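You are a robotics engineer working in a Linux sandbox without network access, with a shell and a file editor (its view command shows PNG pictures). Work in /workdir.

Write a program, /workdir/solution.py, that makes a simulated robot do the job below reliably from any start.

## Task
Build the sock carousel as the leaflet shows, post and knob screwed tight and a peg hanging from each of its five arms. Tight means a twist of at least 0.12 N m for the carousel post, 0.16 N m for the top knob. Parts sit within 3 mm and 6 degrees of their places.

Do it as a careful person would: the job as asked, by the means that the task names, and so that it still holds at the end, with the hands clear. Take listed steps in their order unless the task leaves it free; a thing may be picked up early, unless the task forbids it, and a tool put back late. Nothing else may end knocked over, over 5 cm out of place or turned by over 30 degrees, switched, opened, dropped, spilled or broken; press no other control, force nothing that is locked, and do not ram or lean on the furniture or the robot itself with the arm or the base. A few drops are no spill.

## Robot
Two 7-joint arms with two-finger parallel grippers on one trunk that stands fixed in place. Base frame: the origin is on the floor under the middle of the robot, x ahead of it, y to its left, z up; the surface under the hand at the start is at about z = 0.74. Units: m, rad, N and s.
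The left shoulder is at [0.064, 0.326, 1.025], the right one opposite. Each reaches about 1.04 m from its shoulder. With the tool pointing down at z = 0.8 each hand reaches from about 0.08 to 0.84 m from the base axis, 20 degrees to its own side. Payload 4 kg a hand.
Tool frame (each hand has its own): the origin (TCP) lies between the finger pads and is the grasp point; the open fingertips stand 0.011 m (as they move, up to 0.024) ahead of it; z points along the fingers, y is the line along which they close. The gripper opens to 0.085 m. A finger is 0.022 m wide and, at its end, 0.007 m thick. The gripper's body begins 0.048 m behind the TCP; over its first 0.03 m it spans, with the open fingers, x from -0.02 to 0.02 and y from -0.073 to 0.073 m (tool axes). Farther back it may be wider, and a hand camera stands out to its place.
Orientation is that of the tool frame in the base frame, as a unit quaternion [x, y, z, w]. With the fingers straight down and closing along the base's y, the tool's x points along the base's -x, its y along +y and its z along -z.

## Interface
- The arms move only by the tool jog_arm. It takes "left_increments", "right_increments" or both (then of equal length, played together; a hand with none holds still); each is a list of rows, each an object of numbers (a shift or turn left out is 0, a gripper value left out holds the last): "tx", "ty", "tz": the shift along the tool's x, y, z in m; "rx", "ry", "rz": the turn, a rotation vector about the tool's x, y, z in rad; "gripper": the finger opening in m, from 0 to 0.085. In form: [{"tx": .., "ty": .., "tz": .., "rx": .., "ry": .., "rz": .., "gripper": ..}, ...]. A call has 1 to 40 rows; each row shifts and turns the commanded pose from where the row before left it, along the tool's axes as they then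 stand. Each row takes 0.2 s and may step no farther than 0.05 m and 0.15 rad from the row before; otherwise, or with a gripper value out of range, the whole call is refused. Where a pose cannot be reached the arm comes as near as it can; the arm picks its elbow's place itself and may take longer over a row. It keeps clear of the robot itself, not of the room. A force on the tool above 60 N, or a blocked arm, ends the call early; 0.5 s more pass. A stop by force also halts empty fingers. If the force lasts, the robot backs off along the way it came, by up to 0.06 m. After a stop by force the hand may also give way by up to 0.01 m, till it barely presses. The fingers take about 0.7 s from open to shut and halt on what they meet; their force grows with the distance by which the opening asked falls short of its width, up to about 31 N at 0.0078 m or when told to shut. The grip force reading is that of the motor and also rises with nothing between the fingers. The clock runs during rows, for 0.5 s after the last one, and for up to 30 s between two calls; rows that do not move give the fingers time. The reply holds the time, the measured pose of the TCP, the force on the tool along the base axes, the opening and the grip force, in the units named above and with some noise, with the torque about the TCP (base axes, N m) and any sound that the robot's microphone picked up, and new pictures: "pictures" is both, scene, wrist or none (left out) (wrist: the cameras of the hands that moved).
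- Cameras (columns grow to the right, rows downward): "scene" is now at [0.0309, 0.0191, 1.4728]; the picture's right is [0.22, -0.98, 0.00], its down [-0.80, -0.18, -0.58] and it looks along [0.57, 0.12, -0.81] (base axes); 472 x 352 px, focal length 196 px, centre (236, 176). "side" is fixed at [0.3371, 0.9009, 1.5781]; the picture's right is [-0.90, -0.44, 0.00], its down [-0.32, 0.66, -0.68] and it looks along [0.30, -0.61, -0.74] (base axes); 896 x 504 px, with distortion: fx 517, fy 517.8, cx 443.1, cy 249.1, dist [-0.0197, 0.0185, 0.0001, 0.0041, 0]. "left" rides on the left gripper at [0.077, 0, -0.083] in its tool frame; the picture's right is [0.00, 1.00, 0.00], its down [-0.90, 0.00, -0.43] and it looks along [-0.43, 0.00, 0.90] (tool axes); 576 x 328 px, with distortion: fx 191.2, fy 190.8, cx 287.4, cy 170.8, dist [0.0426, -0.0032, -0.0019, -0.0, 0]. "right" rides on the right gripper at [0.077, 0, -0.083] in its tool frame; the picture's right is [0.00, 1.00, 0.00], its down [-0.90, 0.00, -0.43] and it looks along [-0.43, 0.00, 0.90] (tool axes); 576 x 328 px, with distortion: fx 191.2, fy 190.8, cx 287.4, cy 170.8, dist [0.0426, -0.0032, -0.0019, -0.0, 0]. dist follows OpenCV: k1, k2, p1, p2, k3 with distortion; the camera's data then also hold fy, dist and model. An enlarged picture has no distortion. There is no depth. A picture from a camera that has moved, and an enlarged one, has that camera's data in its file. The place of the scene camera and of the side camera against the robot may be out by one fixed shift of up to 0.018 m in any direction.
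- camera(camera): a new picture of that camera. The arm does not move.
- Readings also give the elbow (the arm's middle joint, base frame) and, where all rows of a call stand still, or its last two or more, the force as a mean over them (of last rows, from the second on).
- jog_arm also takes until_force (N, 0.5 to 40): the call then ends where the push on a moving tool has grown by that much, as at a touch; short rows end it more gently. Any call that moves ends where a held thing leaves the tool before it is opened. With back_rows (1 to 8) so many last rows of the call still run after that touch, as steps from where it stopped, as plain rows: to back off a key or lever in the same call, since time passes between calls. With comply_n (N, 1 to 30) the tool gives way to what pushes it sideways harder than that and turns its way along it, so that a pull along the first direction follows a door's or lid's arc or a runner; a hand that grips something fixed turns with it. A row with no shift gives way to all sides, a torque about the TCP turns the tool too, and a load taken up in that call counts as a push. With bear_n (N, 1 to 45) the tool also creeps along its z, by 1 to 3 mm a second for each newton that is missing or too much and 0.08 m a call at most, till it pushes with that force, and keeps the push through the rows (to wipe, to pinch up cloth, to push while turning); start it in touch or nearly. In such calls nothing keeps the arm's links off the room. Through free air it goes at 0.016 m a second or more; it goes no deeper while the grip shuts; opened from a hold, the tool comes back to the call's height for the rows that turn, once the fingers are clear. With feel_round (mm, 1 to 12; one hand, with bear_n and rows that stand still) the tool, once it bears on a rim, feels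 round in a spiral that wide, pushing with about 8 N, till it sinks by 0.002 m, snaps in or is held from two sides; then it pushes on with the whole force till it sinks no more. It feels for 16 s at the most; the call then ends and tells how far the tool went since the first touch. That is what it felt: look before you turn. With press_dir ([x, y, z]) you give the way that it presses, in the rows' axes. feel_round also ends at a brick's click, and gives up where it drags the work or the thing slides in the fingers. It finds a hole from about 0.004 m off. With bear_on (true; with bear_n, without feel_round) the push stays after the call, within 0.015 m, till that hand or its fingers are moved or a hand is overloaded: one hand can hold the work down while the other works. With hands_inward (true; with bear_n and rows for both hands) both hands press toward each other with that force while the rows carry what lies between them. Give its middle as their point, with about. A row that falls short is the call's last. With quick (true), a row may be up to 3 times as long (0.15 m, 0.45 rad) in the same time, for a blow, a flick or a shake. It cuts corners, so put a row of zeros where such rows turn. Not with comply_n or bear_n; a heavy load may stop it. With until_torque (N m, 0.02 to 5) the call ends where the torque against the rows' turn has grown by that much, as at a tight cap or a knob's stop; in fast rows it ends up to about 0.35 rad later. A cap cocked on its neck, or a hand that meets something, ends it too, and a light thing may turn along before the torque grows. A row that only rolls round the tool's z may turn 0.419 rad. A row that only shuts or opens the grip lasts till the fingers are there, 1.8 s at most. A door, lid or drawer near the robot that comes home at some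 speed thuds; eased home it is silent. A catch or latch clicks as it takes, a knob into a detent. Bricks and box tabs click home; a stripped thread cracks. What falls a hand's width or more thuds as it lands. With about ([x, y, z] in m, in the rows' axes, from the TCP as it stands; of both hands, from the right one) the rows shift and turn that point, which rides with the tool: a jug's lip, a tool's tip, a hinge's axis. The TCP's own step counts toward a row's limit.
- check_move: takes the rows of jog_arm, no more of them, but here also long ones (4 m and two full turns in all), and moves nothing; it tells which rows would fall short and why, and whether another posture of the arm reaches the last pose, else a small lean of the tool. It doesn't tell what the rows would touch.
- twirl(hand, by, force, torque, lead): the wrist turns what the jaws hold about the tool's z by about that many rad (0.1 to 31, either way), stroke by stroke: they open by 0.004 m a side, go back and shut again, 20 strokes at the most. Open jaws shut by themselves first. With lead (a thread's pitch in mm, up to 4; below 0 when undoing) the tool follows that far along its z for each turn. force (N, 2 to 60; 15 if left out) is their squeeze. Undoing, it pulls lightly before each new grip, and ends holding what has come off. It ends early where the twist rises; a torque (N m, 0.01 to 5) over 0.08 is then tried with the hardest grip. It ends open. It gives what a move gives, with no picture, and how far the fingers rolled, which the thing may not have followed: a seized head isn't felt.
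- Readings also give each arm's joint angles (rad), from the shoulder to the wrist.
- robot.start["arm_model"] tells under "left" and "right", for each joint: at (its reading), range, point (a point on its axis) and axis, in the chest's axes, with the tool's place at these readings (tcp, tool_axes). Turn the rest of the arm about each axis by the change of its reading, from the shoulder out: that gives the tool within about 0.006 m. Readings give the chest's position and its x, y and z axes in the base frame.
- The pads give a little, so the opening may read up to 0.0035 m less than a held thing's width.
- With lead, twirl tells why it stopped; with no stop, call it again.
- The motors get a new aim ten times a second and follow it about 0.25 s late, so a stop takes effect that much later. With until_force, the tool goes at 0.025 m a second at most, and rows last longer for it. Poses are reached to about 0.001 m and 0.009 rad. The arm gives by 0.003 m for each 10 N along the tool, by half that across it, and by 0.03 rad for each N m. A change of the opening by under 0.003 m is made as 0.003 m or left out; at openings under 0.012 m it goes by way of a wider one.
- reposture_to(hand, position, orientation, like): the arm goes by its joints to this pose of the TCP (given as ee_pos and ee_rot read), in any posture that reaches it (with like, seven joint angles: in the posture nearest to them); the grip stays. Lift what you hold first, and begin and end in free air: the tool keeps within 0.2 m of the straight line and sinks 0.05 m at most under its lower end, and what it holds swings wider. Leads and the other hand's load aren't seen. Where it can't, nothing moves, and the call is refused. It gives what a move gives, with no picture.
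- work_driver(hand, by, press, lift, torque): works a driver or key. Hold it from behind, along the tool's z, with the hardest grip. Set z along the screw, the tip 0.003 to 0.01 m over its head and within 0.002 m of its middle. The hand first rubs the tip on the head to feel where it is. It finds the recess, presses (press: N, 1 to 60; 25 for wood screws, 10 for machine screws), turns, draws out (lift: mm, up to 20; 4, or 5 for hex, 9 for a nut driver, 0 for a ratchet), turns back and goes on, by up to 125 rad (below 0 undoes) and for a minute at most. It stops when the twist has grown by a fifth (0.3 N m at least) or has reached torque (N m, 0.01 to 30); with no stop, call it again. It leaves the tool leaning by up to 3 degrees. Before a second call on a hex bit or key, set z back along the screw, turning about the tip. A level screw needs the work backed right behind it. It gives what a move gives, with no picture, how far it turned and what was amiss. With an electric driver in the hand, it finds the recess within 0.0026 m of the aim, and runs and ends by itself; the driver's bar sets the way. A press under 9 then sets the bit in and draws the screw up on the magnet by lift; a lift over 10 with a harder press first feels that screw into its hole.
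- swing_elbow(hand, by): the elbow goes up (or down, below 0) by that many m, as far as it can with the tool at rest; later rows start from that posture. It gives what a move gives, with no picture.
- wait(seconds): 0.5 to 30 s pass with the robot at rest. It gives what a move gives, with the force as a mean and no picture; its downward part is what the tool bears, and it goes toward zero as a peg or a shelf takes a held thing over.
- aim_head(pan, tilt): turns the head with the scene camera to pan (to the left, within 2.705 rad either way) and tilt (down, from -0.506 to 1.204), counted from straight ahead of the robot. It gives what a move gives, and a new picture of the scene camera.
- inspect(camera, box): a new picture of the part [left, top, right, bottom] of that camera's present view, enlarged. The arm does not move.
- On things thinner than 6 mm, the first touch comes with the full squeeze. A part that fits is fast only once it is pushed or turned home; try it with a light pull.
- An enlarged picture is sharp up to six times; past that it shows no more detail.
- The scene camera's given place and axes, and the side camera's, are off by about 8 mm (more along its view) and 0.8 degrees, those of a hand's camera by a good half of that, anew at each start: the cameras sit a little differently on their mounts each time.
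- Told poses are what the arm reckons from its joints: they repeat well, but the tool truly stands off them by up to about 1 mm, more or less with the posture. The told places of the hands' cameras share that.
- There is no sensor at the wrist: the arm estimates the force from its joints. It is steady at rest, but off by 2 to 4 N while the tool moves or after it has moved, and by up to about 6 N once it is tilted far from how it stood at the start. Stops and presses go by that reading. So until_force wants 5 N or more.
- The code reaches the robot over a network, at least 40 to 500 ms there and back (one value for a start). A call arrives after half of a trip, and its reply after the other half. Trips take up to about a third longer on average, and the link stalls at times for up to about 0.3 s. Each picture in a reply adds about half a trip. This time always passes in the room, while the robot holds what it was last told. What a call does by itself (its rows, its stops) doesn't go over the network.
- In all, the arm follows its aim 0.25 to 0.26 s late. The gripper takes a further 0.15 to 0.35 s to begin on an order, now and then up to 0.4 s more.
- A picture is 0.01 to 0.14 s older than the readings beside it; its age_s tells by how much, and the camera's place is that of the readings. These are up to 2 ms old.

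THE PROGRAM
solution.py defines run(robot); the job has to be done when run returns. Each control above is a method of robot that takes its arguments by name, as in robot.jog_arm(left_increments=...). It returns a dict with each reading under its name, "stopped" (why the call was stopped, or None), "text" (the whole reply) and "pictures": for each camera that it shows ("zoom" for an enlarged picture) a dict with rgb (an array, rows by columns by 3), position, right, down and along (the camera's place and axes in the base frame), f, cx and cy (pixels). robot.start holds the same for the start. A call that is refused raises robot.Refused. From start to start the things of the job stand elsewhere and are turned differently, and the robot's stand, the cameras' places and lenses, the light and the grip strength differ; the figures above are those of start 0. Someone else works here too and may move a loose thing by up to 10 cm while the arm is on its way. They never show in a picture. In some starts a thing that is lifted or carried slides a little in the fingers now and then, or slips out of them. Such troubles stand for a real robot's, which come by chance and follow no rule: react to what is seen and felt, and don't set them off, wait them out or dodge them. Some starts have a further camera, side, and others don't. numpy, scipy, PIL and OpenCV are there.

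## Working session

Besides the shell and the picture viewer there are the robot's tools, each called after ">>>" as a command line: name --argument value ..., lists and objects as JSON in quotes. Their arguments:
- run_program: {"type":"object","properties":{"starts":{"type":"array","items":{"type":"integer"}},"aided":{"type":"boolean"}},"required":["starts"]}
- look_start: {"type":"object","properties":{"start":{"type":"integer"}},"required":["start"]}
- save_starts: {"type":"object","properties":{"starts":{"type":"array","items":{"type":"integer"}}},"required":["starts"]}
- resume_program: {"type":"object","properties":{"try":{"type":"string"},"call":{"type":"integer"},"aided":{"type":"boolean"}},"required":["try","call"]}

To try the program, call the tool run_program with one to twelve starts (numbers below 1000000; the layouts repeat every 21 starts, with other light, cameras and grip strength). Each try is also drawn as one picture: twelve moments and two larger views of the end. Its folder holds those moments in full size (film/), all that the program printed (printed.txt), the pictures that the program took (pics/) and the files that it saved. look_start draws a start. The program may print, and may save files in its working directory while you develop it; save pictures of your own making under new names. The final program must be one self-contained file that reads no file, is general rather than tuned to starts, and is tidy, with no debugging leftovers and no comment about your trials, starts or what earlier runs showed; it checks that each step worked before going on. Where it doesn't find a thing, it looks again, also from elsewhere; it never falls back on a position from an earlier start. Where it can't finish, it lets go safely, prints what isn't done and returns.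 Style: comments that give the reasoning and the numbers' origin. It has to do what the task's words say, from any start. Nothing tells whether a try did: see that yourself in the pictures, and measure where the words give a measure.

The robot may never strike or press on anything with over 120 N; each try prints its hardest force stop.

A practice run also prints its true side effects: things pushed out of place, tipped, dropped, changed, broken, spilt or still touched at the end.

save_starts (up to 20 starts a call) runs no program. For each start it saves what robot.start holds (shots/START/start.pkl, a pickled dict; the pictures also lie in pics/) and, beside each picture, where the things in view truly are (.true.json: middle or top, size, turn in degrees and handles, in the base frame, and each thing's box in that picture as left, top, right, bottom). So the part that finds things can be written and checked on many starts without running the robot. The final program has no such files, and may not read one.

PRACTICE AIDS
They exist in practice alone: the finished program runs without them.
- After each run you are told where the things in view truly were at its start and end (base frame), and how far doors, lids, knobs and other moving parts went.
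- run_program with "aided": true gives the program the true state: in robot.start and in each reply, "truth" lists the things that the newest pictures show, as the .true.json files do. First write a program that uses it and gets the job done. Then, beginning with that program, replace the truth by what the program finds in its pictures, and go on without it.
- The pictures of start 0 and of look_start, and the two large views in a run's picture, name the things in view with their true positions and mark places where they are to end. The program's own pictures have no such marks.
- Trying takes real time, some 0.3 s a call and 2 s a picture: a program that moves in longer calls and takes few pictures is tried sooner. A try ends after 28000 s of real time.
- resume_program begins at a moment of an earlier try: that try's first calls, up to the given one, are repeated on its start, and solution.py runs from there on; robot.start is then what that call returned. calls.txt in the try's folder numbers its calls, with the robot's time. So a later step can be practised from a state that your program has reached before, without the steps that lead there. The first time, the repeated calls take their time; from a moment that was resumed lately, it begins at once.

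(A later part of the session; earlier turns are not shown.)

```bash
cd /workdir && sed -n '/#210\] PICK/,/#236\]/p' runs/027_start100/log.txt | grep -v SEEN | sed -E "s/'//g; s/ +/ /g; s/press_dir: \[[^]]*\]//" | cut -c1-190; echo ....; sed -n '/#307\] PICK/,/#325\]/p' runs/027_start100/log.txt | grep -E "search|fit|TOUCH|bear" | sed -E "s/'//g; s/ +/ /g; s/press_dir: \[[^]]*\]//" | cut -c1-190
```

```text
[ 699.3 #210] PICK right hub(lying 0.75) at [439.12 219.74 767.96] grasp [-3.95 0. 19.31] tilt 40/50 open 80 way 1 -> seat [599.83 61.98 893.5 ] cost 1.05
[ 701.7 #211] repo r {} [0.4165, 0.2071, 0.795] [-0.06 0.71 0.22] F [-0.9, -0.1, -1.1] Tz 0.1 w 0.0804 
[ 703.7 #212] jog_ r {until_force: 10} [0.4331, 0.2153, 0.7715] F [-0.9, 1.0, -0.6] Tz 0.08 w 0.0804 
[ 705.7 #213] jog_ r {} [0.4332, 0.2154, 0.7721] F [-0.4, 1.0, 1.7] Tz 0.17 w 0.0576 
[ 707.9 #214] jog_ r {} [0.4325, 0.2169, 0.8518] F [0.1, 0.1, -1.5] Tz 0.05 w 0.0576 
[ 707.9 #214] CHECKPOINT holding hub
[ 711.2 #215] repo r {} [0.4324, 0.2171, 1.0694] [-0.1 0.2 -0.6] F [-0.6, 0.5, -2.1] Tz -0.03 w 0.0576 
[ 711.2 #215] REFUSED reposture_to {hand: right, position: [0.596, 0.064, 0.991], like: [0.829, 0.887, -0.379, 1.073, 1.179, 1.454, 1.228]} it found no way there; nothing moved
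[ 715.7 #216] repo r {} [0.5297, 0.1473, 1.02] [-0.38 -0.18 0.32] F [0.0, 0.1, -2.0] Tz -0.16 w 0.0576 
[ 719.9 #217] repo r {} [0.5959, 0.0643, 0.9917] [-0.35 0.26 0.4 ] F [1.1, -0.6, -2.2] Tz -0.08 w 0.0576 
[ 719.9 #219] search v219 hub moved [ 1.11 -0.63 -0.13] [ 0.43 -0.17 0.33] support 0.92/185
[ 719.9 #219] search v219 hub moved [ 1.12 -0.59 -0.11] [ 0.4 -0.22 0.45] support 0.92/186
[ 719.9 #219] fit v219 hub moved [-0.04 0.03 -0.02] [ 0.04 -0. -0. ] support 0.88/354
[ 719.9 #219] search v218 post moved [-3.13 1.27 0.24] [-0. 0. -0.] support 0.64/107
[ 721.8 #220] jog_ r {} [0.5922, 0.0656, 0.9912] F [1.2, -1.1, -1.2] Tz 0.03 w 0.0576 
[ 722.7 #221] repo r {} [0.5923, 0.0663, 0.9765] [0.21 0.29 0.06] F [0.0, -0.8, -1.4] Tz 0.05 w 0.0576 
[ 724.9 #222] jog_ r {until_force: 7.0} [0.5923, 0.0656, 0.9712] F [0.2, -0.9, -1.2] Tz 0.08 w 0.0576 stopped in row 8 (right hand): TOUCH
[ 724.9 #222] LOWER [0. 0. 0.] above 57.8 of 59.0 nose [ 0.43 -0.2 57.77]
[ 726.1 #223] jog_ r {until_force: 20} [0.5925, 0.0659, 0.9783] F [-0.2, -1.2, -2.2] Tz -0.01 w 0.0576 
[ 727.2 #224] repo r {} [0.5914, 0.0656, 0.9915] [-0.69 -0.41 0.06] F [0.6, -1.6, -2.3] Tz 0.13 w 0.0576 
[ 727.2 #226] search v226 hub moved [0.16 0.06 0. ] [-0.24 0.08 0.5 ] support 0.89/185
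[ 727.2 #226] search v226 hub moved [0.13 0.08 0.03] [-0.28 0. 0.11] support 0.90/186
[ 727.2 #226] fit v226 hub moved [-0.06 0.01 0.02] [-0.03 -0.08 0. ] support 0.87/324
[ 727.2 #226] search v225 post moved [0.14 0.33 0.12] [0. 0. 0.] support 0.59/109
[ 729.1 #227] jog_ r {} [0.5927, 0.0667, 0.9911] F [0.9, -1.5, -2.1] Tz 0.13 w 0.0576 
[ 730.1 #228] repo r {} [0.5915, 0.0659, 0.9764] [-0.66 -0.38 -0.03] F [0.6, -1.7, -1.9] Tz 0.11 w 0.0576 
[ 732.0 #229] jog_ r {until_force: 7.0} [0.5916, 0.066, 0.9712] F [0.0, -1.7, -0.3] Tz 0.09 w 0.0576 stopped in row 7 (right hand): TOUCH
[ 732.0 #229] LOWER [0. 0. 0.] above 57.8 of 59.0 nose [-0.27 -0.47 57.79]
[ 733.3 #230] jog_ r {until_force: 20} [0.592, 0.0663, 0.9782] F [-0.2, -0.7, -2.2] Tz 0.06 w 0.0576 
[ 734.1 #231] repo r {} [0.5933, 0.0652, 0.9763] [ 0.1 -0.48 -0.13] F [0.5, -0.7, -1.3] Tz -0.02 w 0.0576 
[ 736.2 #232] jog_ r {until_force: 7.0} [0.5932, 0.0653, 0.9714] F [-0.5, -1.1, -0.6] Tz 0.08 w 0.0576 stopped in row 7 (right hand): TOUCH
[ 736.2 #232] LOWER [1.2 0. 0. ] above 58.0 of 59.0 nose [ 1.48 -0.27 57.99]
[ 737.5 #233] jog_ r {until_force: 20} [0.5929, 0.0657, 0.9778] F [-0.3, -0.8, -2.7] Tz 0.04 w 0.0576 
[ 738.3 #234] repo r {} [0.5916, 0.0669, 0.9768] [0.48 0.02 0.37] F [0.1, -1.1, -2.1] Tz 0.02 w 0.0576 
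[ 740.3 #235] jog_ r {until_force: 7.0} [0.5907, 0.0665, 0.9715] F [-0.6, -1.1, -0.3] Tz 0.15 w 0.0576 stopped in row 7 (right hand): TOUCH
[ 740.3 #235] LOWER [-1.2 0. 0. ] above 58.1 of 59.0 nose [-1.41 -0.56 58.06]
[ 741.5 #236] jog_ r {until_force: 20} [0.5905, 0.0666, 0.978] F [-0.5, -1.4, -1.9] Tz 0.0 w 0.0576 
....
[ 883.2 #315] search v315 hub moved [-0.05 -0.03 0.79] [ 0.07 -0.24 -1.01] support 0.90/183
[ 883.2 #315] search v315 hub moved [-0.02 -0.02 0.84] [-0.05 -0.19 -0.14] support 0.92/180
[ 883.2 #315] fit v315 hub moved [ 0.05 0.02 -0. ] [ 0.01 0.04 -0. ] support 0.91/267
[ 883.2 #315] search v314 post moved [1.15 2.15 0.24] [ 0. 0. -0.] support 0.70/105
[ 888.0 #318] jog_ l {until_force: 7.0} [0.6015, 0.0687, 0.9716] F [-0.6, 0.5, -2.1] Tz 0.13 w 0.0576 stopped in row 7 (left hand): TOUCH
[ 890.3 #322] search v322 hub moved [-0.08 -0.17 0.11] [-0.32 0.19 0.64] support 0.94/183
[ 890.3 #322] search v322 hub moved [-0.02 -0.03 0.03] [-0.18 0.18 0.37] support 0.91/183
[ 890.3 #322] fit v322 hub moved [ 0.07 0.17 -0.11] [ 0.19 -0.04 -0. ] support 0.92/287
[ 890.3 #322] search v321 post moved [0.71 0.3 0.3 ] [-0. -0. 0.] support 0.62/107
[ 895.2 #325] jog_ l {until_force: 7.0} [0.6023, 0.0685, 0.9715] F [-2.1, 2.6, -0.9] Tz 0.35 w 0.0576 stopped in row 6 (left hand): TOUCH
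```

```bash
cd /workdir && for r in '14[0-9]\] PICK/,/#160' '25[0-9]\] PICK/,/#267'; do sed -n "/#$r\]/p" runs/027_start110/log.txt | grep -E "PICK|search|fit|TOUCH|bear|TROUBLE|SEEN|jog" | sed -E "s/'//g; s/ +/ /g; s/press_dir: \[[^]]*\]//" | cut -c1-190; echo; done
```

```text
[ 502.7 #141] PICK left arm(upright 0.65) at [379.26 21.97 744.02] grasp [22.25 0. 16.93] tilt 2/10 open 34 way 1 -> seat [625.8 -9.82 918.5 ] cost 0.25
[ 507.6 #143] jog_ l {until_force: 10} [0.4018, 0.0093, 0.7684] F [0.7, 0.1, -1.2] Tz 0.08 w 0.0336 
[ 509.2 #144] jog_ l {} [0.4023, 0.0094, 0.7679] F [0.1, -1.0, 0.0] Tz 0.32 w 0.012 
[ 511.6 #145] jog_ l {} [0.4017, 0.0083, 0.8483] F [0.5, -0.8, -1.4] Tz -0.12 w 0.012 
[ 520.1 #149] search v149 arm moved [ 0.37 -0.53 1.28] [ 1.47 -0.35 -0.32] support 0.86/157
[ 520.1 #149] search v149 arm moved [-0.4 0.76 2.29] [ 1.69 0.68 -0.02] support 0.84/154
[ 520.1 #149] fit v149 arm moved [-0.06 0.13 -0.01] [-0.1 0.04 -0.01] support 0.84/219
[ 520.1 #149] search v148 hub moved [-0.27 0.55 -0.21] [0. 0. 0.05] support 0.91/238
[ 522.7 #150] jog_ l {} [0.6317, -0.0301, 0.9726] F [-0.7, 0.0, -2.7] Tz -0.09 w 0.0116 
[ 526.0 #152] jog_ l {until_force: 7.0} [0.6324, -0.0295, 0.9489] F [0.5, -1.2, -0.4] Tz -0.03 w 0.0116 stopped in row 7 (left hand): TOUCH
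[ 528.3 #153] jog_ l {bear_n: 10, comply_n: 4, } [0.6331, -0.0308, 0.9463] F [0.1, -1.6, 7.6] Tz 0.18 w 0.0116 
[ 530.6 #154] jog_ l {bear_n: 10, comply_n: 4, } [0.6331, -0.0323, 0.9409] F [1.4, -3.5, 5.9] Tz 0.05 w 0.012 
[ 533.0 #155] jog_ l {bear_n: 10, comply_n: 4, } [0.633, -0.0329, 0.935] F [0.9, -4.3, 7.6] Tz -0.03 w 0.012 
[ 535.4 #156] jog_ l {bear_n: 10, comply_n: 4, } [0.6333, -0.0332, 0.9288] F [0.8, -3.1, 7.6] Tz -0.02 w 0.012 
[ 537.7 #157] jog_ l {bear_n: 10, comply_n: 4, } [0.6332, -0.0326, 0.9228] F [0.8, -3.6, 6.4] Tz -0.01 w 0.012 
[ 538.8 #158] TROUBLE the arm has given way in the fingers
[ 540.7 #159] jog_ l {until_force: 20} [0.6334, -0.0325, 0.9427] F [-0.5, -0.3, -1.3] Tz -0.04 w 0.012 

[ 760.6 #251] PICK left arm(on rails 0.66) at [598.4 354.53 757.9 ] grasp [28.5 0. 22.11] tilt 21/20 open 34 way 1 -> seat [637.92 5.98 918.5 ] cost 0.66
[ 766.6 #253] jog_ l {until_force: 10} [0.5898, 0.3327, 0.7829] F [0.0, -0.2, 0.7] Tz -0.08 w 0.034 
[ 768.2 #254] jog_ l {} [0.5898, 0.3326, 0.7832] F [0.1, -0.3, 0.8] Tz -0.08 w 0.012 
[ 770.5 #255] jog_ l {} [0.5894, 0.3325, 0.8643] F [0.2, -1.4, -1.6] Tz -0.02 w 0.012 
[ 776.4 #259] search v259 arm moved [ 1.01 -0.11 -0.22] [-0.07 -0.45 0.01] support 0.85/151
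[ 776.4 #259] search v259 arm moved [-0.42 -0.16 0.69] [-0.14 -0.02 -0.1 ] support 0.86/148
[ 776.4 #259] fit v259 arm moved [-0.16 -0.05 0.08] [-0.19 0.04 -0.03] support 0.86/213
[ 776.4 #259] search v258 hub moved [-0.7 0.09 -0.31] [ 0. -0. -1.5] support 0.91/147
[ 778.9 #260] jog_ l {} [0.6651, 0.0037, 0.9784] F [-0.5, -1.8, -3.3] Tz 0.23 w 0.012 
[ 782.6 #262] jog_ l {until_force: 7.0} [0.6651, 0.0034, 0.9549] F [-0.1, -1.7, -1.6] Tz 0.07 w 0.012 stopped in row 9 (left hand): TOUCH
[ 784.9 #263] jog_ l {bear_n: 10, comply_n: 4, } [0.6675, 0.0037, 0.945] F [3.6, -1.6, 4.2] Tz 0.2 w 0.012 
[ 787.2 #264] jog_ l {bear_n: 10, comply_n: 4, } [0.6678, 0.0037, 0.9315] F [1.6, -2.5, 2.5] Tz 0.2 w 0.012 
[ 788.4 #265] TROUBLE the arm has given way in the fingers
[ 790.4 #266] jog_ l {until_force: 20} [0.6684, 0.0034, 0.9519] F [-0.6, -1.2, -3.2] Tz -0.04 w 0.012 
```

>>> run_program --starts '[34,35,36,37]' --aided true

```text
start 34: the program ran to its end; ended at 4101 s after 1323 calls; force stops 1, the hardest at 60 N; side effects: none; picture: runs/028_start34/film.png
truly, at the start (base frame, m): iron foot middle [0.56, 0.01, 0.761], turned -90.0 degrees; carousel hub middle [0.702, -0.051, 0.752], turned -19.0 degrees; carousel arm middle [0.424, 0.23, 0.747], turned 2.0 degrees; hanging peg middle [0.407, 0.009, 0.749], turned -46.0 degrees; carousel arm middle [0.524, 0.147, 0.747], turned 164.0 degrees; hanging peg middle [0.716, -0.342, 0.749], turned 25.0 degrees; carousel arm middle [0.381, 0.092, 0.747], turned -148.0 degrees; hanging peg middle [0.532, -0.119, 0.749], turned -87.0 degrees; carousel arm middle [0.42, 0.378, 0.747], turned 7.0 degrees; hanging peg middle [0.416, -0.343, 0.749], turned -85.0 degrees; carousel arm middle [0.67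, 0.325, 0.759], turned 95.0 degrees; hanging peg middle [0.517, -0.183, 0.749], turned -102.0 degrees; locking disc middle [0.376, -0.202, 0.745], turned -122.0 degrees; carousel post middle [0.768, -0.167, 0.755], turned -154.0 degrees; top knob middle [0.319, 0.259, 0.752], turned 95.0 degrees; peg rack middle [0.6, -0.255, 0.771], turned -90.0 degrees
truly, at the end (base frame, m): iron foot middle [0.542, 0.023, 0.761], turned -66.0 degrees; carousel hub middle [0.542, 0.022, 0.906], turned 176.0 degrees; carousel arm middle [0.472, 0.025, 0.915], turned 178.0 degrees; hanging peg middle [0.407, 0.009, 0.749], turned -46.0 degrees; carousel arm middle [0.602, 0.057, 0.915], turned 30.0 degrees; hanging peg middle [0.716, -0.342, 0.749], turned 25.0 degrees; carousel arm middle [0.512, -0.041, 0.915], turned -116.0 degrees; hanging peg middle [0.642, 0.2, 0.749], turned -60.0 degrees; carousel arm middle [0.595, -0.023, 0.915], turned -40.0 degrees; hanging peg middle [0.416, -0.343, 0.749], turned -85.0 degrees; carousel arm middle [0.526, 0.09, 0.915], turned 102.0 degrees; hanging peg middle [0.517, -0.183, 0.749], turned -102.0 degrees; locking disc middle [0.542, 0.024, 0.935], turned -168.0 degrees; carousel post middle [0.542, 0.023, 0.86], turned 86.0 degrees; top knob middle [0.542, 0.023, 0.952], turned -54.0 degrees; arm rest middle [0.59, 0.306, 0.751], turned -85.0 degrees
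Error watchdog

start 35: the program ran to its end; ended at 1340 s after 572 calls; force stops 0; side effects: none; picture: runs/028_start35/film.png
truly, at the start (base frame, m): iron foot middle [0.56, -0.026, 0.761], turned -92.0 degrees; carousel hub middle [0.694, 0.049, 0.752], turned 98.0 degrees; carousel arm middle [0.502, 0.245, 0.759], turned 109.0 degrees; hanging peg middle [0.385, -0.364, 0.749], turned -143.0 degrees; carousel arm middle [0.355, 0.15, 0.747], turned 100.0 degrees; hanging peg middle [0.82, -0.221, 0.749], turned 130.0 degrees; carousel arm middle [0.361, -0.088, 0.747], turned 147.0 degrees; hanging peg middle [0.819, -0.135, 0.749], turned -95.0 degrees; carousel arm middle [0.566, 0.139, 0.747], turned -163.0 degrees; hanging peg middle [0.768, -0.031, 0.749], turned -90.0 degrees; carousel arm middle [0.658, 0.298, 0.759], turned 109.0 degrees; hanging peg middle [0.53, -0.23, 0.749], turned -110.0 degrees; locking disc middle [0.423, -0.179, 0.745], turned 75.0 degrees; carousel post middle [0.491, -0.368, 0.755], turned -134.0 degrees; top knob middle [0.684, -0.092, 0.752], turned -1.0 degrees; peg rack middle [0.6, -0.305, 0.771], turned -90.0 degrees
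truly, at the end (base frame, m): iron foot middle [0.56, -0.026, 0.761], turned -92.0 degrees; carousel hub middle [0.56, -0.027, 0.906], turned 44.0 degrees; carousel arm middle [0.621, -0.06, 0.913], turned -28.0 degrees; hanging peg middle [0.385, -0.364, 0.749], turned -143.0 degrees; carousel arm middle [0.611, 0.022, 0.913], turned 44.0 degrees; hanging peg middle [0.82, -0.221, 0.749], turned 130.0 degrees; carousel arm middle [0.548, -0.095, 0.913], turned -100.0 degrees; hanging peg middle [0.819, -0.135, 0.749], turned -95.0 degrees; carousel arm middle [0.53, 0.036, 0.913], turned 116.0 degrees; hanging peg middle [0.441, 0.138, 0.749], turned 90.0 degrees; carousel arm middle [0.491, -0.036, 0.913], turned -172.0 degrees; hanging peg middle [0.53, -0.23, 0.749], turned -110.0 degrees; locking disc middle [0.224, -0.191, 0.766], turned 18.0 degrees; carousel post middle [0.56, -0.026, 0.86], turned -161.0 degrees; top knob middle [0.361, 0.019, 0.752], turned -33.0 degrees; peg rack middle [0.6, -0.305, 0.771], turned -90.0 degrees
Giving up.
Not mounted: disc, knob, peg, peg, peg, peg, peg.

start 36: the program ran to its end; ended at 2256 s after 673 calls; force stops 0; side effects: none; picture: runs/028_start36/film.png
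truly, at the start (base frame, m): iron foot middle [0.507, -0.122, 0.761], turned -93.0 degrees; carousel hub middle [0.349, 0.048, 0.752], turned -105.0 degrees; carousel arm middle [0.68, -0.168, 0.747], turned -128.0 degrees; hanging peg middle [0.808, -0.236, 0.749], turned -45.0 degrees; carousel arm middle [0.437, 0.123, 0.747], turned -83.0 degrees; hanging peg middle [0.376, -0.384, 0.749], turned 57.0 degrees; carousel arm middle [0.563, 0.267, 0.747], turned -38.0 degrees; hanging peg middle [0.576, -0.501, 0.749], turned 40.0 degrees; carousel arm middle [0.627, 0.041, 0.747], turned -160.0 degrees; hanging peg middle [0.562, -0.303, 0.749], turned -166.0 degrees; carousel arm middle [0.69, 0.155, 0.759], turned 89.0 degrees; hanging peg middle [0.768, -0.416, 0.749], turned -2.0 degrees; locking disc middle [0.674, -0.054, 0.745], turned -112.0 degrees; carousel post middle [0.315, -0.236, 0.755], turned 16.0 degrees; top knob middle [0.734, 0.046, 0.752], turned -66.0 degrees; arm rest middle [0.608, 0.144, 0.751], turned -91.0 degrees
truly, at the end (base frame, m): iron foot middle [0.507, -0.122, 0.761], turned -93.0 degrees; carousel hub middle [0.312, 0.023, 0.769], turned 142.0 degrees; carousel arm middle [0.36, 0.261, 0.747], turned 30.0 degrees; hanging peg middle [0.808, -0.236, 0.749], turned -45.0 degrees; carousel arm middle [0.437, 0.123, 0.747], turned -83.0 degrees; hanging peg middle [0.376, -0.384, 0.749], turned 57.0 degrees; carousel arm middle [0.563, 0.267, 0.747], turned -38.0 degrees; hanging peg middle [0.576, -0.501, 0.749], turned 40.0 degrees; carousel arm middle [0.627, 0.041, 0.747], turned -160.0 degrees; hanging peg middle [0.562, -0.303, 0.749], turned -166.0 degrees; carousel arm middle [0.69, 0.155, 0.759], turned 89.0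 degrees; hanging peg middle [0.768, -0.416, 0.749], turned -2.0 degrees; locking disc middle [0.674, -0.054, 0.745], turned -112.0 degrees; carousel post middle [0.507, -0.122, 0.86], turned -147.0 degrees; top knob middle [0.734, 0.046, 0.752], turned -66.0 degrees; peg rack middle [0.6, -0.405, 0.771], turned -90.0 degrees
Not mounted: hub, arm, arm, arm, arm, arm, disc, knob, peg, peg, peg, peg, peg.

start 37: the program ran to its end; ended at 2122 s after 843 calls; force stops 0; side effects: none; picture: runs/028_start37/film.png
truly, at the start (base frame, m): iron foot middle [0.6, 0.061, 0.761], turned -85.0 degrees; carousel hub middle [0.424, 0.221, 0.752], turned 38.0 degrees; carousel arm middle [0.645, 0.454, 0.747], turned -24.0 degrees; hanging peg middle [0.46, 0.099, 0.749], turned -29.0 degrees; carousel arm middle [0.556, 0.19, 0.747], turned -15.0 degrees; hanging peg middle [0.407, -0.295, 0.749], turned 149.0 degrees; carousel arm middle [0.645, 0.319, 0.759], turned 95.0 degrees; hanging peg middle [0.755, 0.01, 0.749], turned 46.0 degrees; carousel arm middle [0.685, 0.323, 0.759], turned 95.0 degrees; hanging peg middle [0.411, -0.128, 0.749], turned -168.0 degrees; carousel arm middle [0.451, 0.341, 0.747], turned -165.0 degrees; hanging peg middle [0.727, 0.171, 0.749], turned 124.0 degrees; locking disc middle [0.555, -0.09, 0.745], turned 50.0 degrees; carousel post middle [0.833, -0.234, 0.755], turned -103.0 degrees; top knob middle [0.872, 0.102, 0.752], turned -63.0 degrees; peg rack middle [0.65, -0.205, 0.771], turned -90.0 degrees
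truly, at the end (base frame, m): iron foot middle [0.6, 0.061, 0.761], turned -85.0 degrees; carousel hub middle [0.601, 0.061, 0.906], turned -153.0 degrees; carousel arm middle [0.67, 0.05, 0.913], turned -9.0 degrees; hanging peg middle [0.52, -0.339, 0.749], turned 60.0 degrees; carousel arm middle [0.539, 0.029, 0.913], turned -153.0 degrees; hanging peg middle [0.407, -0.295, 0.749], turned 149.0 degrees; carousel arm middle [0.551, 0.11, 0.913], turned 135.0 degrees; hanging peg middle [0.36, 0.12, 0.749], turned 30.0 degrees; carousel arm middle [0.611, -0.008, 0.913], turned -81.0 degrees; hanging peg middle [0.411, -0.128, 0.749], turned -168.0 degrees; carousel arm middle [0.633, 0.123, 0.913], turned 63.0 degrees; hanging peg middle [0.727, 0.171, 0.749], turned 124.0 degrees; locking disc middle [0.403, 0.23, 0.766], turned -20.0 degrees; carousel post middle [0.6, 0.061, 0.86], turned -55.0 degrees; top knob middle [0.872, 0.102, 0.752], turned -63.0 degrees; arm rest middle [0.646, 0.307, 0.751], turned -85.0 degrees
Giving up.
Not mounted: disc, knob, peg, peg, peg, peg, peg.
```

```bash
cd /workdir; for s in 34 35 36 37; do echo "== $s"; grep -E "FLIP|FOUND|truth \[|TROUBLE|PICK (left|right) (hub|knob|disc)" runs/028_start$s/log.txt | sed -E "s/'//g; s/ +/ /g; s/grasp \[[^]]*\]//; s/\.[0-9]+([] ])/\1/g" | cut -c1-140; done
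```

```text
== 34
[ 252 #96] TROUBLE the post has slipped
[ 509 #144] FLIP hub 128
[ 519 #146] TROUBLE the right arm stopped on its way: None
[ 521 #147] TROUBLE the right arm stopped on its way: stopped (right hand): the force on the tool passed its limit at 60 N (the readings are
[ 534 #152] PICK right hub(upright 0.85) at [701 -49 752]  tilt 10/10 open 80 way 1 -> seat [531 -0 893] cost 0.10
[ 541 #156] TROUBLE the hub has slipped
[ 559 #165] PICK right hub(upright 0.86) at [702 -53 752. ]  tilt 9/10 open 80 way 1 -> seat [530 -0 893 ] cost 0.10
[ 846 #305] FLIP disc 108
[ 853 #308] PICK left disc(upright 0.88) at [ 376 -201 745]  tilt 20/89 open 75 way 1 -> over [ 382 -184 823] cost 3.65
[ 910 #327] FOUND [(disc, upright, [310.0, -163.0, 745], np.float64(0.88))]
[ 910 #327] truth [(locking disc, [0.309, -0.163, 0], -172.0, 180)]
[ 914 #330] PICK left disc(upright 0.85) at [ 309 -163 745]  tilt 0/0 open 75 way 1 -> seat [532 -1 930 ] cost 0.23
[ 942 #345] FLIP knob 135
[ 951 #348] FOUND [(knob, upright, [320.0, 259.0, 752], np.float64(0.9))]
[ 951 #348] truth [(top knob, [0.319, 0.259, 0], 95.0, 0)]
[ 964 #353] PICK right knob(upright 0.87) at [318 260 752 ]  tilt 0/0 open 54 way 1 -> seat [532 -2 940 ] cost 0.03
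[1353 #433] TROUBLE the right arm stopped on its way: None
[1382 #439] TROUBLE the left arm stopped on its way: None
[1383 #440] TROUBLE the left arm stopped on its way: stopped (left hand): the held thing left the tool; the commanded pose is now the measur
[1764 #557] TROUBLE the right arm stopped on its way: None
[1796 #564] TROUBLE the left arm stopped on its way: None
== 35
[ 164 #60] PICK right knob(upright 0.84) at [683 -90 751]  tilt 0/0 open 54 way 1 -> upright [359 20 740. ] cost 0.06
[ 465 #128] FLIP hub 128
[ 474 #131] FOUND [(hub, upright, [694.0, 49.0, 753], np.float64(0.88))]
[ 474 #131] truth [(carousel hub, [0.694, 0.049, 0], 98.0, 0)]
[ 480 #134] PICK left hub(upright 0.80) at [693 49 752]  tilt 0/0 open 80 way 1 -> seat [560 -25 893 ] cost 0.09
[ 725 #247] FLIP disc 108
[ 736 #251] PICK right disc(upright 0.79) at [ 422 -177 744]  tilt 30/79 open 75 way 1 -> over [ 357 -135 823] cost 3.48
[ 845 #308] FOUND []
[ 845 #308] truth [(locking disc, [0.224, -0.191, 0], 18.0, 90)]
[ 921 #350] TROUBLE no loose disc is to be found
[1002 #394] TROUBLE no loose disc is to be found
[1083 #438] TROUBLE no loose disc is to be found
[1164 #482] TROUBLE no loose disc is to be found
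[1248 #526] TROUBLE no loose disc is to be found
[1330 #570] TROUBLE no loose disc is to be found
[1330 #570] TROUBLE too many setbacks in a row
== 36
[ 747 #160] FLIP hub 128
[ 760 #164] PICK left hub(upright 0.67) at [349 49 752]  tilt 50/83 open 80 way 1 -> over [360. 30 812] cost 3.13
[ 806 #179] FOUND [(hub, lying, [327.0, 38.0, 769], np.float64(0.85))]
[ 806 #179] truth [(carousel hub, [0.326, 0.037, 0], 160.0, 90)]
[ 853 #190] PICK left hub(lying 0.61) at [325 37 768]  tilt 52/40 open 80 way 1 -> seat [ 507 -121 893 ] cost 1.09
[ 863 #194] TROUBLE the hub has slipped
[ 949 #215] TROUBLE the hub looks different from every side
[1023 #232] TROUBLE the hub looks different from every side
[2121 #625] TROUBLE the hub looks different from every side
== 37
[ 236 #80] PICK left disc(upright 0.80) at [554 -89 745]  tilt 0/0 open 75 way 1 -> upright [ 500 -120. 740. ] cost 0.23
[ 358 #126] TROUBLE no post can be taken as it lies
[ 379 #130] TROUBLE no post can be taken as it lies
[ 403 #134] TROUBLE no post can be taken as it lies
[ 460 #145] TROUBLE no post can be taken as it lies
[ 752 #200] FLIP hub 128
[ 759 #203] PICK left hub(upright 0.82) at [424 221 752 ]  tilt 50/78 open 80 way 1 -> over [440. 229 812] cost 3.61
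[ 803 #219] FOUND [(hub, upside down, [441.0, 183.0, 752], np.float64(0.79))]
[ 803 #219] truth [(carousel hub, [0.441, 0.22, 0], 90.0, 128)]
[ 833 #227] PICK right hub(upside down 0.91) at [442 182 750]  tilt 30/61 open 80 way 1 -> lying [440. 207 769. ] cost 3.13
[ 878 #244] PICK left hub(lying 0.79) at [439 218 768]  tilt 33/60 open 80 way 1 -> seat [600 61 893 ] cost 1.19
[ 996 #324] TROUBLE the hub does not go into its seat
[1039 #338] PICK left hub(lying 0.81) at [440 217 769. ]  tilt 10/80 open 80 way 1 -> seat [604 63 893 ] cost 1.80
[1328 #479] FLIP disc 108
[1339 #483] PICK right disc(upright 0.74) at [ 501 -120 744]  tilt 30/79 open 75 way 1 -> over [422 224 823] cost 3.31
[1447 #528] FOUND [(disc, upright, [396.0, 253.0, 745], np.float64(0.32))]
[1447 #528] truth [(locking disc, [0.403, 0.23, 0], -20.0, 90)]
[1635 #617] TROUBLE no loose disc is to be found
[1729 #661] TROUBLE no loose disc is to be found
[1825 #705] TROUBLE no loose disc is to be found
[1920 #749] TROUBLE no loose disc is to be found
[2016 #793] TROUBLE no loose disc is to be found
[2110 #837] TROUBLE no loose disc is to be found
[2110 #837] TROUBLE too many setbacks in a row
```

```bash
cd /workdir && sed -n '/#144\] CHECKPOINT/,/#150\]/p' runs/028_start34/log.txt | grep -v SEEN | sed -E "s/'//g; s/ +/ /g" | cut -c1-260; echo ...; sed -n '/#37[0-9]\] *twir/,/#445\]/p' runs/028_start34/log.txt | grep -v SEEN | grep -E "search|TROUBLE|NOTE|MOUNT|CHECK|REFU|#43[0-9]|#440" | sed -E "s/'//g; s/ +/ /g" | cut -c1-170 | head -60
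```

```text
[ 509.9 #144] CHECKPOINT mounted post
[ 509.9 #144] FLIP hub 128
[ 512.3 #145] jog_ r {} [0.5344, -0.0059, 1.0682] F [-0.1, 0.2, 0.3] Tz -0.08 w 0.0704 
[ 519.8 #146] repo r {} [0.6367, -0.0905, 0.8631] [12.23 -9.29 29.02] F [4.9, -10.8, 33.7] Tz 1.3 w 0.0707 
[ 519.8 #146] TROUBLE the right arm stopped on its way: None
[ 519.8 #146] NOTE Setback: the right arm stopped on its way: None.
[ 521.5 #147] repo r {} [0.6297, -0.0706, 0.8542] [ 94.52 -65.28 -256.8 ] F [0.1, -0.7, 3.8] Tz 0.15 w 0.0704 stops so far: 1, the hardest at 60 N | stopped (right hand): the force on the tool passed its limit at 60 N (the readings are from after the stop); th
[ 521.5 #147] TROUBLE the right arm stopped on its way: stopped (right hand): the force on the tool passed its limit at 60 N (the readings are from after the stop); the commanded pose is now the measured one
[ 521.5 #147] NOTE Setback: the right arm stopped on its way: stopped (right hand): the force on the tool passed its limit at 60 N (the readings are from after the stop); the commanded pose is now the measured one.
[ 528.9 #148] repo r {} [0.5352, -0.005, 1.111] [0.02 0.32 0. ] F [0.4, 1.0, -0.7] Tz -0.13 w 0.0704 stops so far: 1, the hardest at 60 N
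[ 528.9 #149] search v149 foot moved [-6.48 6.76 -0.17] [ 0. 0. -0.] support 0.13/112
[ 528.9 #149] MOUNT hub
[ 530.8 #150] jog_ r {} [0.5353, -0.0052, 1.1111] F [0.2, 1.0, -0.6] Tz -0.13 w 0.0808 stops so far: 1, the hardest at 60 N
...
[1196.9 #379] search v379 knob moved [0.87 1.13 0.32] [ 0. -0. -0.] support 0.97/62
[1196.9 #379] search v379 arm moved [ 2.86 5.46 -0.22] [ 0.15 -0.21 11.74] support 0.12/227
[1196.9 #379] search v379 arm moved [-15.84 -0.88 -0.03] [ -0.25 0.1 -10.02] support 0.08/231
[1196.9 #379] search v379 arm moved [-10.09 7.28 0.13] [-0.2 0.14 5.58] support 0.09/217
[1196.9 #379] search v379 arm moved [ 3.62 -13.55 0.2 ] [-0.01 -0.2 7.5 ] support 0.10/187
[1196.9 #379] search v379 arm moved [ -8.44 -14.03 -0.06] [ 0.05 0.2 10.05] support 0.11/255
[1203.4 #381] search v381 arm moved [ 4.63 1.63 -0.32] [ 0.15 0.01 12.3 ] support 0.13/215
[1203.4 #381] search v381 arm moved [16.19 3.35 0.14] [-0.09 -0.28 -5.54] support 0.16/210
[1203.4 #381] search v381 arm moved [ 7.73 -12.1 -0.14] [ -0.22 -0.24 -11.7 ] support 0.11/240
[1203.4 #381] search v381 arm moved [-0.54 14.02 -0.22] [ 0.2 0.27 12.76] support 0.05/214
[1203.4 #381] search v381 arm moved [-10.44 -3.87 -0.14] [ 0.07 0.01 -6.7 ] support 0.28/208
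[1214.3 #383] search v383 arm moved [-1.28 5.47 0.1 ] [-0.04 -0.14 14.14] support 0.03/226
[1214.3 #383] search v383 arm moved [1.98 4.09 0.24] [ 0.36 -0.17 2.82] support 0.05/212
[1214.3 #383] search v383 arm moved [-11.92 10.63 0.05] [ 0.09 -0.33 -0.94] support 0.08/218
[1214.3 #383] search v383 arm moved [-0.37 14.63 0.08] [ 0.14 -0.01 -2.67] support 0.03/218
[1214.3 #383] search v383 arm moved [13.96 6.57 -0.22] [ 0.13 -0.25 -12.47] support 0.22/178
[1335.8 #431] repo r {} [0.6204, -0.2694, 1.1404] [0.4 0.6 0.4] F [-0.4, -0.7, 0.5] Tz -0.04 w 0.0468 stops so far: 1, the hardest at 60 N
[1353.5 #433] repo r {} [0.4584, -0.0785, 0.9437] [-0.87 -6.11 14.31] F [-7.7, -17.0, 34.4] Tz -0.42 w 0.05 stops so far: 1, the hardest at 60 N
[1353.5 #433] TROUBLE the right arm stopped on its way: None
[1353.5 #433] NOTE Setback: the right arm stopped on its way: None.
[1360.0 #434] repo r {} [0.5075, -0.0176, 1.1109] [ 0.6 0.03 -0.1 ] F [0.2, 0.2, -0.2] Tz -0.09 w 0.0472 stops so far: 1, the hardest at 60 N
[1360.0 #435] search v435 foot moved [0.15 0.31 0.34] [-0. -0. 0.] support 0.77/90
[1360.0 #435] MOUNT arm
[1373.1 #436] repo r {} [0.4396, -0.4198, 1.1199] [-0.4 0.2 -0.1] F [-0.1, 0.1, -0.3] Tz -0.14 w 0.0472 stops so far: 1, the hardest at 60 N
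[1374.5 #437] jog_ l {} [0.4404, 0.42, 1.1201] F [0.0, 0.5, 1.6] Tz -0.23 w 0.0344 stops so far: 1, the hardest at 60 N
[1380.0 #438] repo l {} [0.4059, -0.0261, 1.1401] [-0.11 0.37 0.1 ] F [0.3, -0.2, 0.4] Tz -0.01 w 0.0344 stops so far: 1, the hardest at 60 N
[1382.2 #439] repo l {} [0.4965, -0.1184, 0.9069] [ 6.9 -5.83 39.33] F [-1.3, 1.3, 53.4] Tz -0.1 w 0.0428 stops so far: 1, the hardest at 60 N
[1382.2 #439] TROUBLE the left arm stopped on its way: None
[1382.2 #439] NOTE Setback: the left arm stopped on its way: None.
[1383.6 #440] repo l {} [0.5049, -0.0914, 0.9173] [ -2.16 -108.46 -193.7 ] F [-1.4, 1.9, 6.5] Tz -0.02 w 0.04 stops so far: 1, the hardest at 60 N | stopped (left hand): 
[1383.6 #440] TROUBLE the left arm stopped on its way: stopped (left hand): the held thing left the tool; the commanded pose is now the measured one
[1383.6 #440] NOTE Setback: the left arm stopped on its way: stopped (left hand): the held thing left the tool; the commanded pose is now the measured one.
[1386.7 #443] search v443 foot moved [-6.99 1.16 0.12] [-0. 0. -0.] support 0.45/87
[1386.7 #443] MOUNT arm
```

View /workdir/v/a.png

```text
The path /workdir/v/a.png does not exist. Please provide a valid path.
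```

View /workdir/v/a.png

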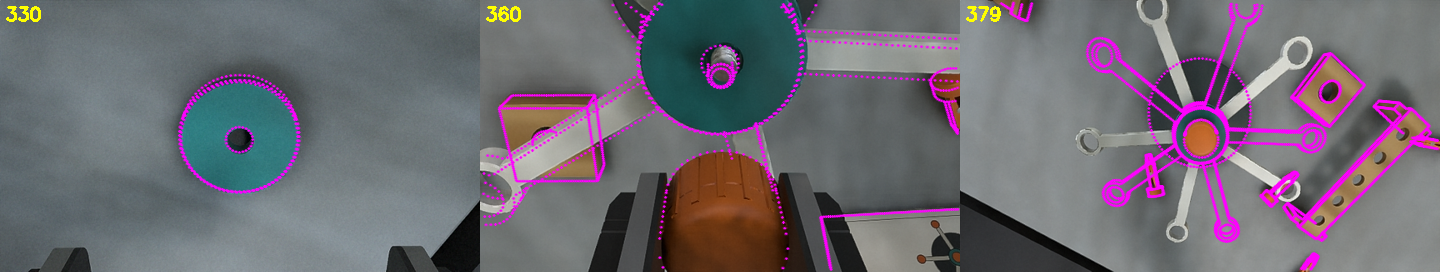

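View /workdir/v/a.png

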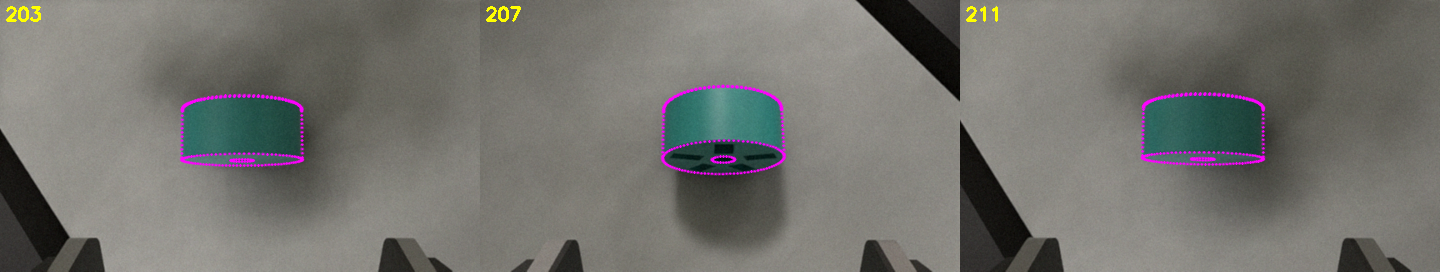

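```bash
cd /workdir; ls; wc -l src/*; ls runs 2>/dev/null | tail -5
```

```text
brief.sh
dev.py
devhook.py
ed.py
ex
flip.py
mk.py
pics
pics.py
raw.py
runs
shots
show.py
solution.py
solution_026.py
src
src_023
src_024
src_026
start0
stress.py
tools.py
v
    14 src/00_head.py
   200 src/10_geometry.py
   194 src/20_parts.py
   413 src/30_vision.py
   229 src/40_world.py
   204 src/50_arms.py
   431 src/60_planning.py
   118 src/70_looking.py
   205 src/80_handling.py
   209 src/90_job.py
  2217 total
027_start33
028_start34
028_start35
028_start36
028_start37
```

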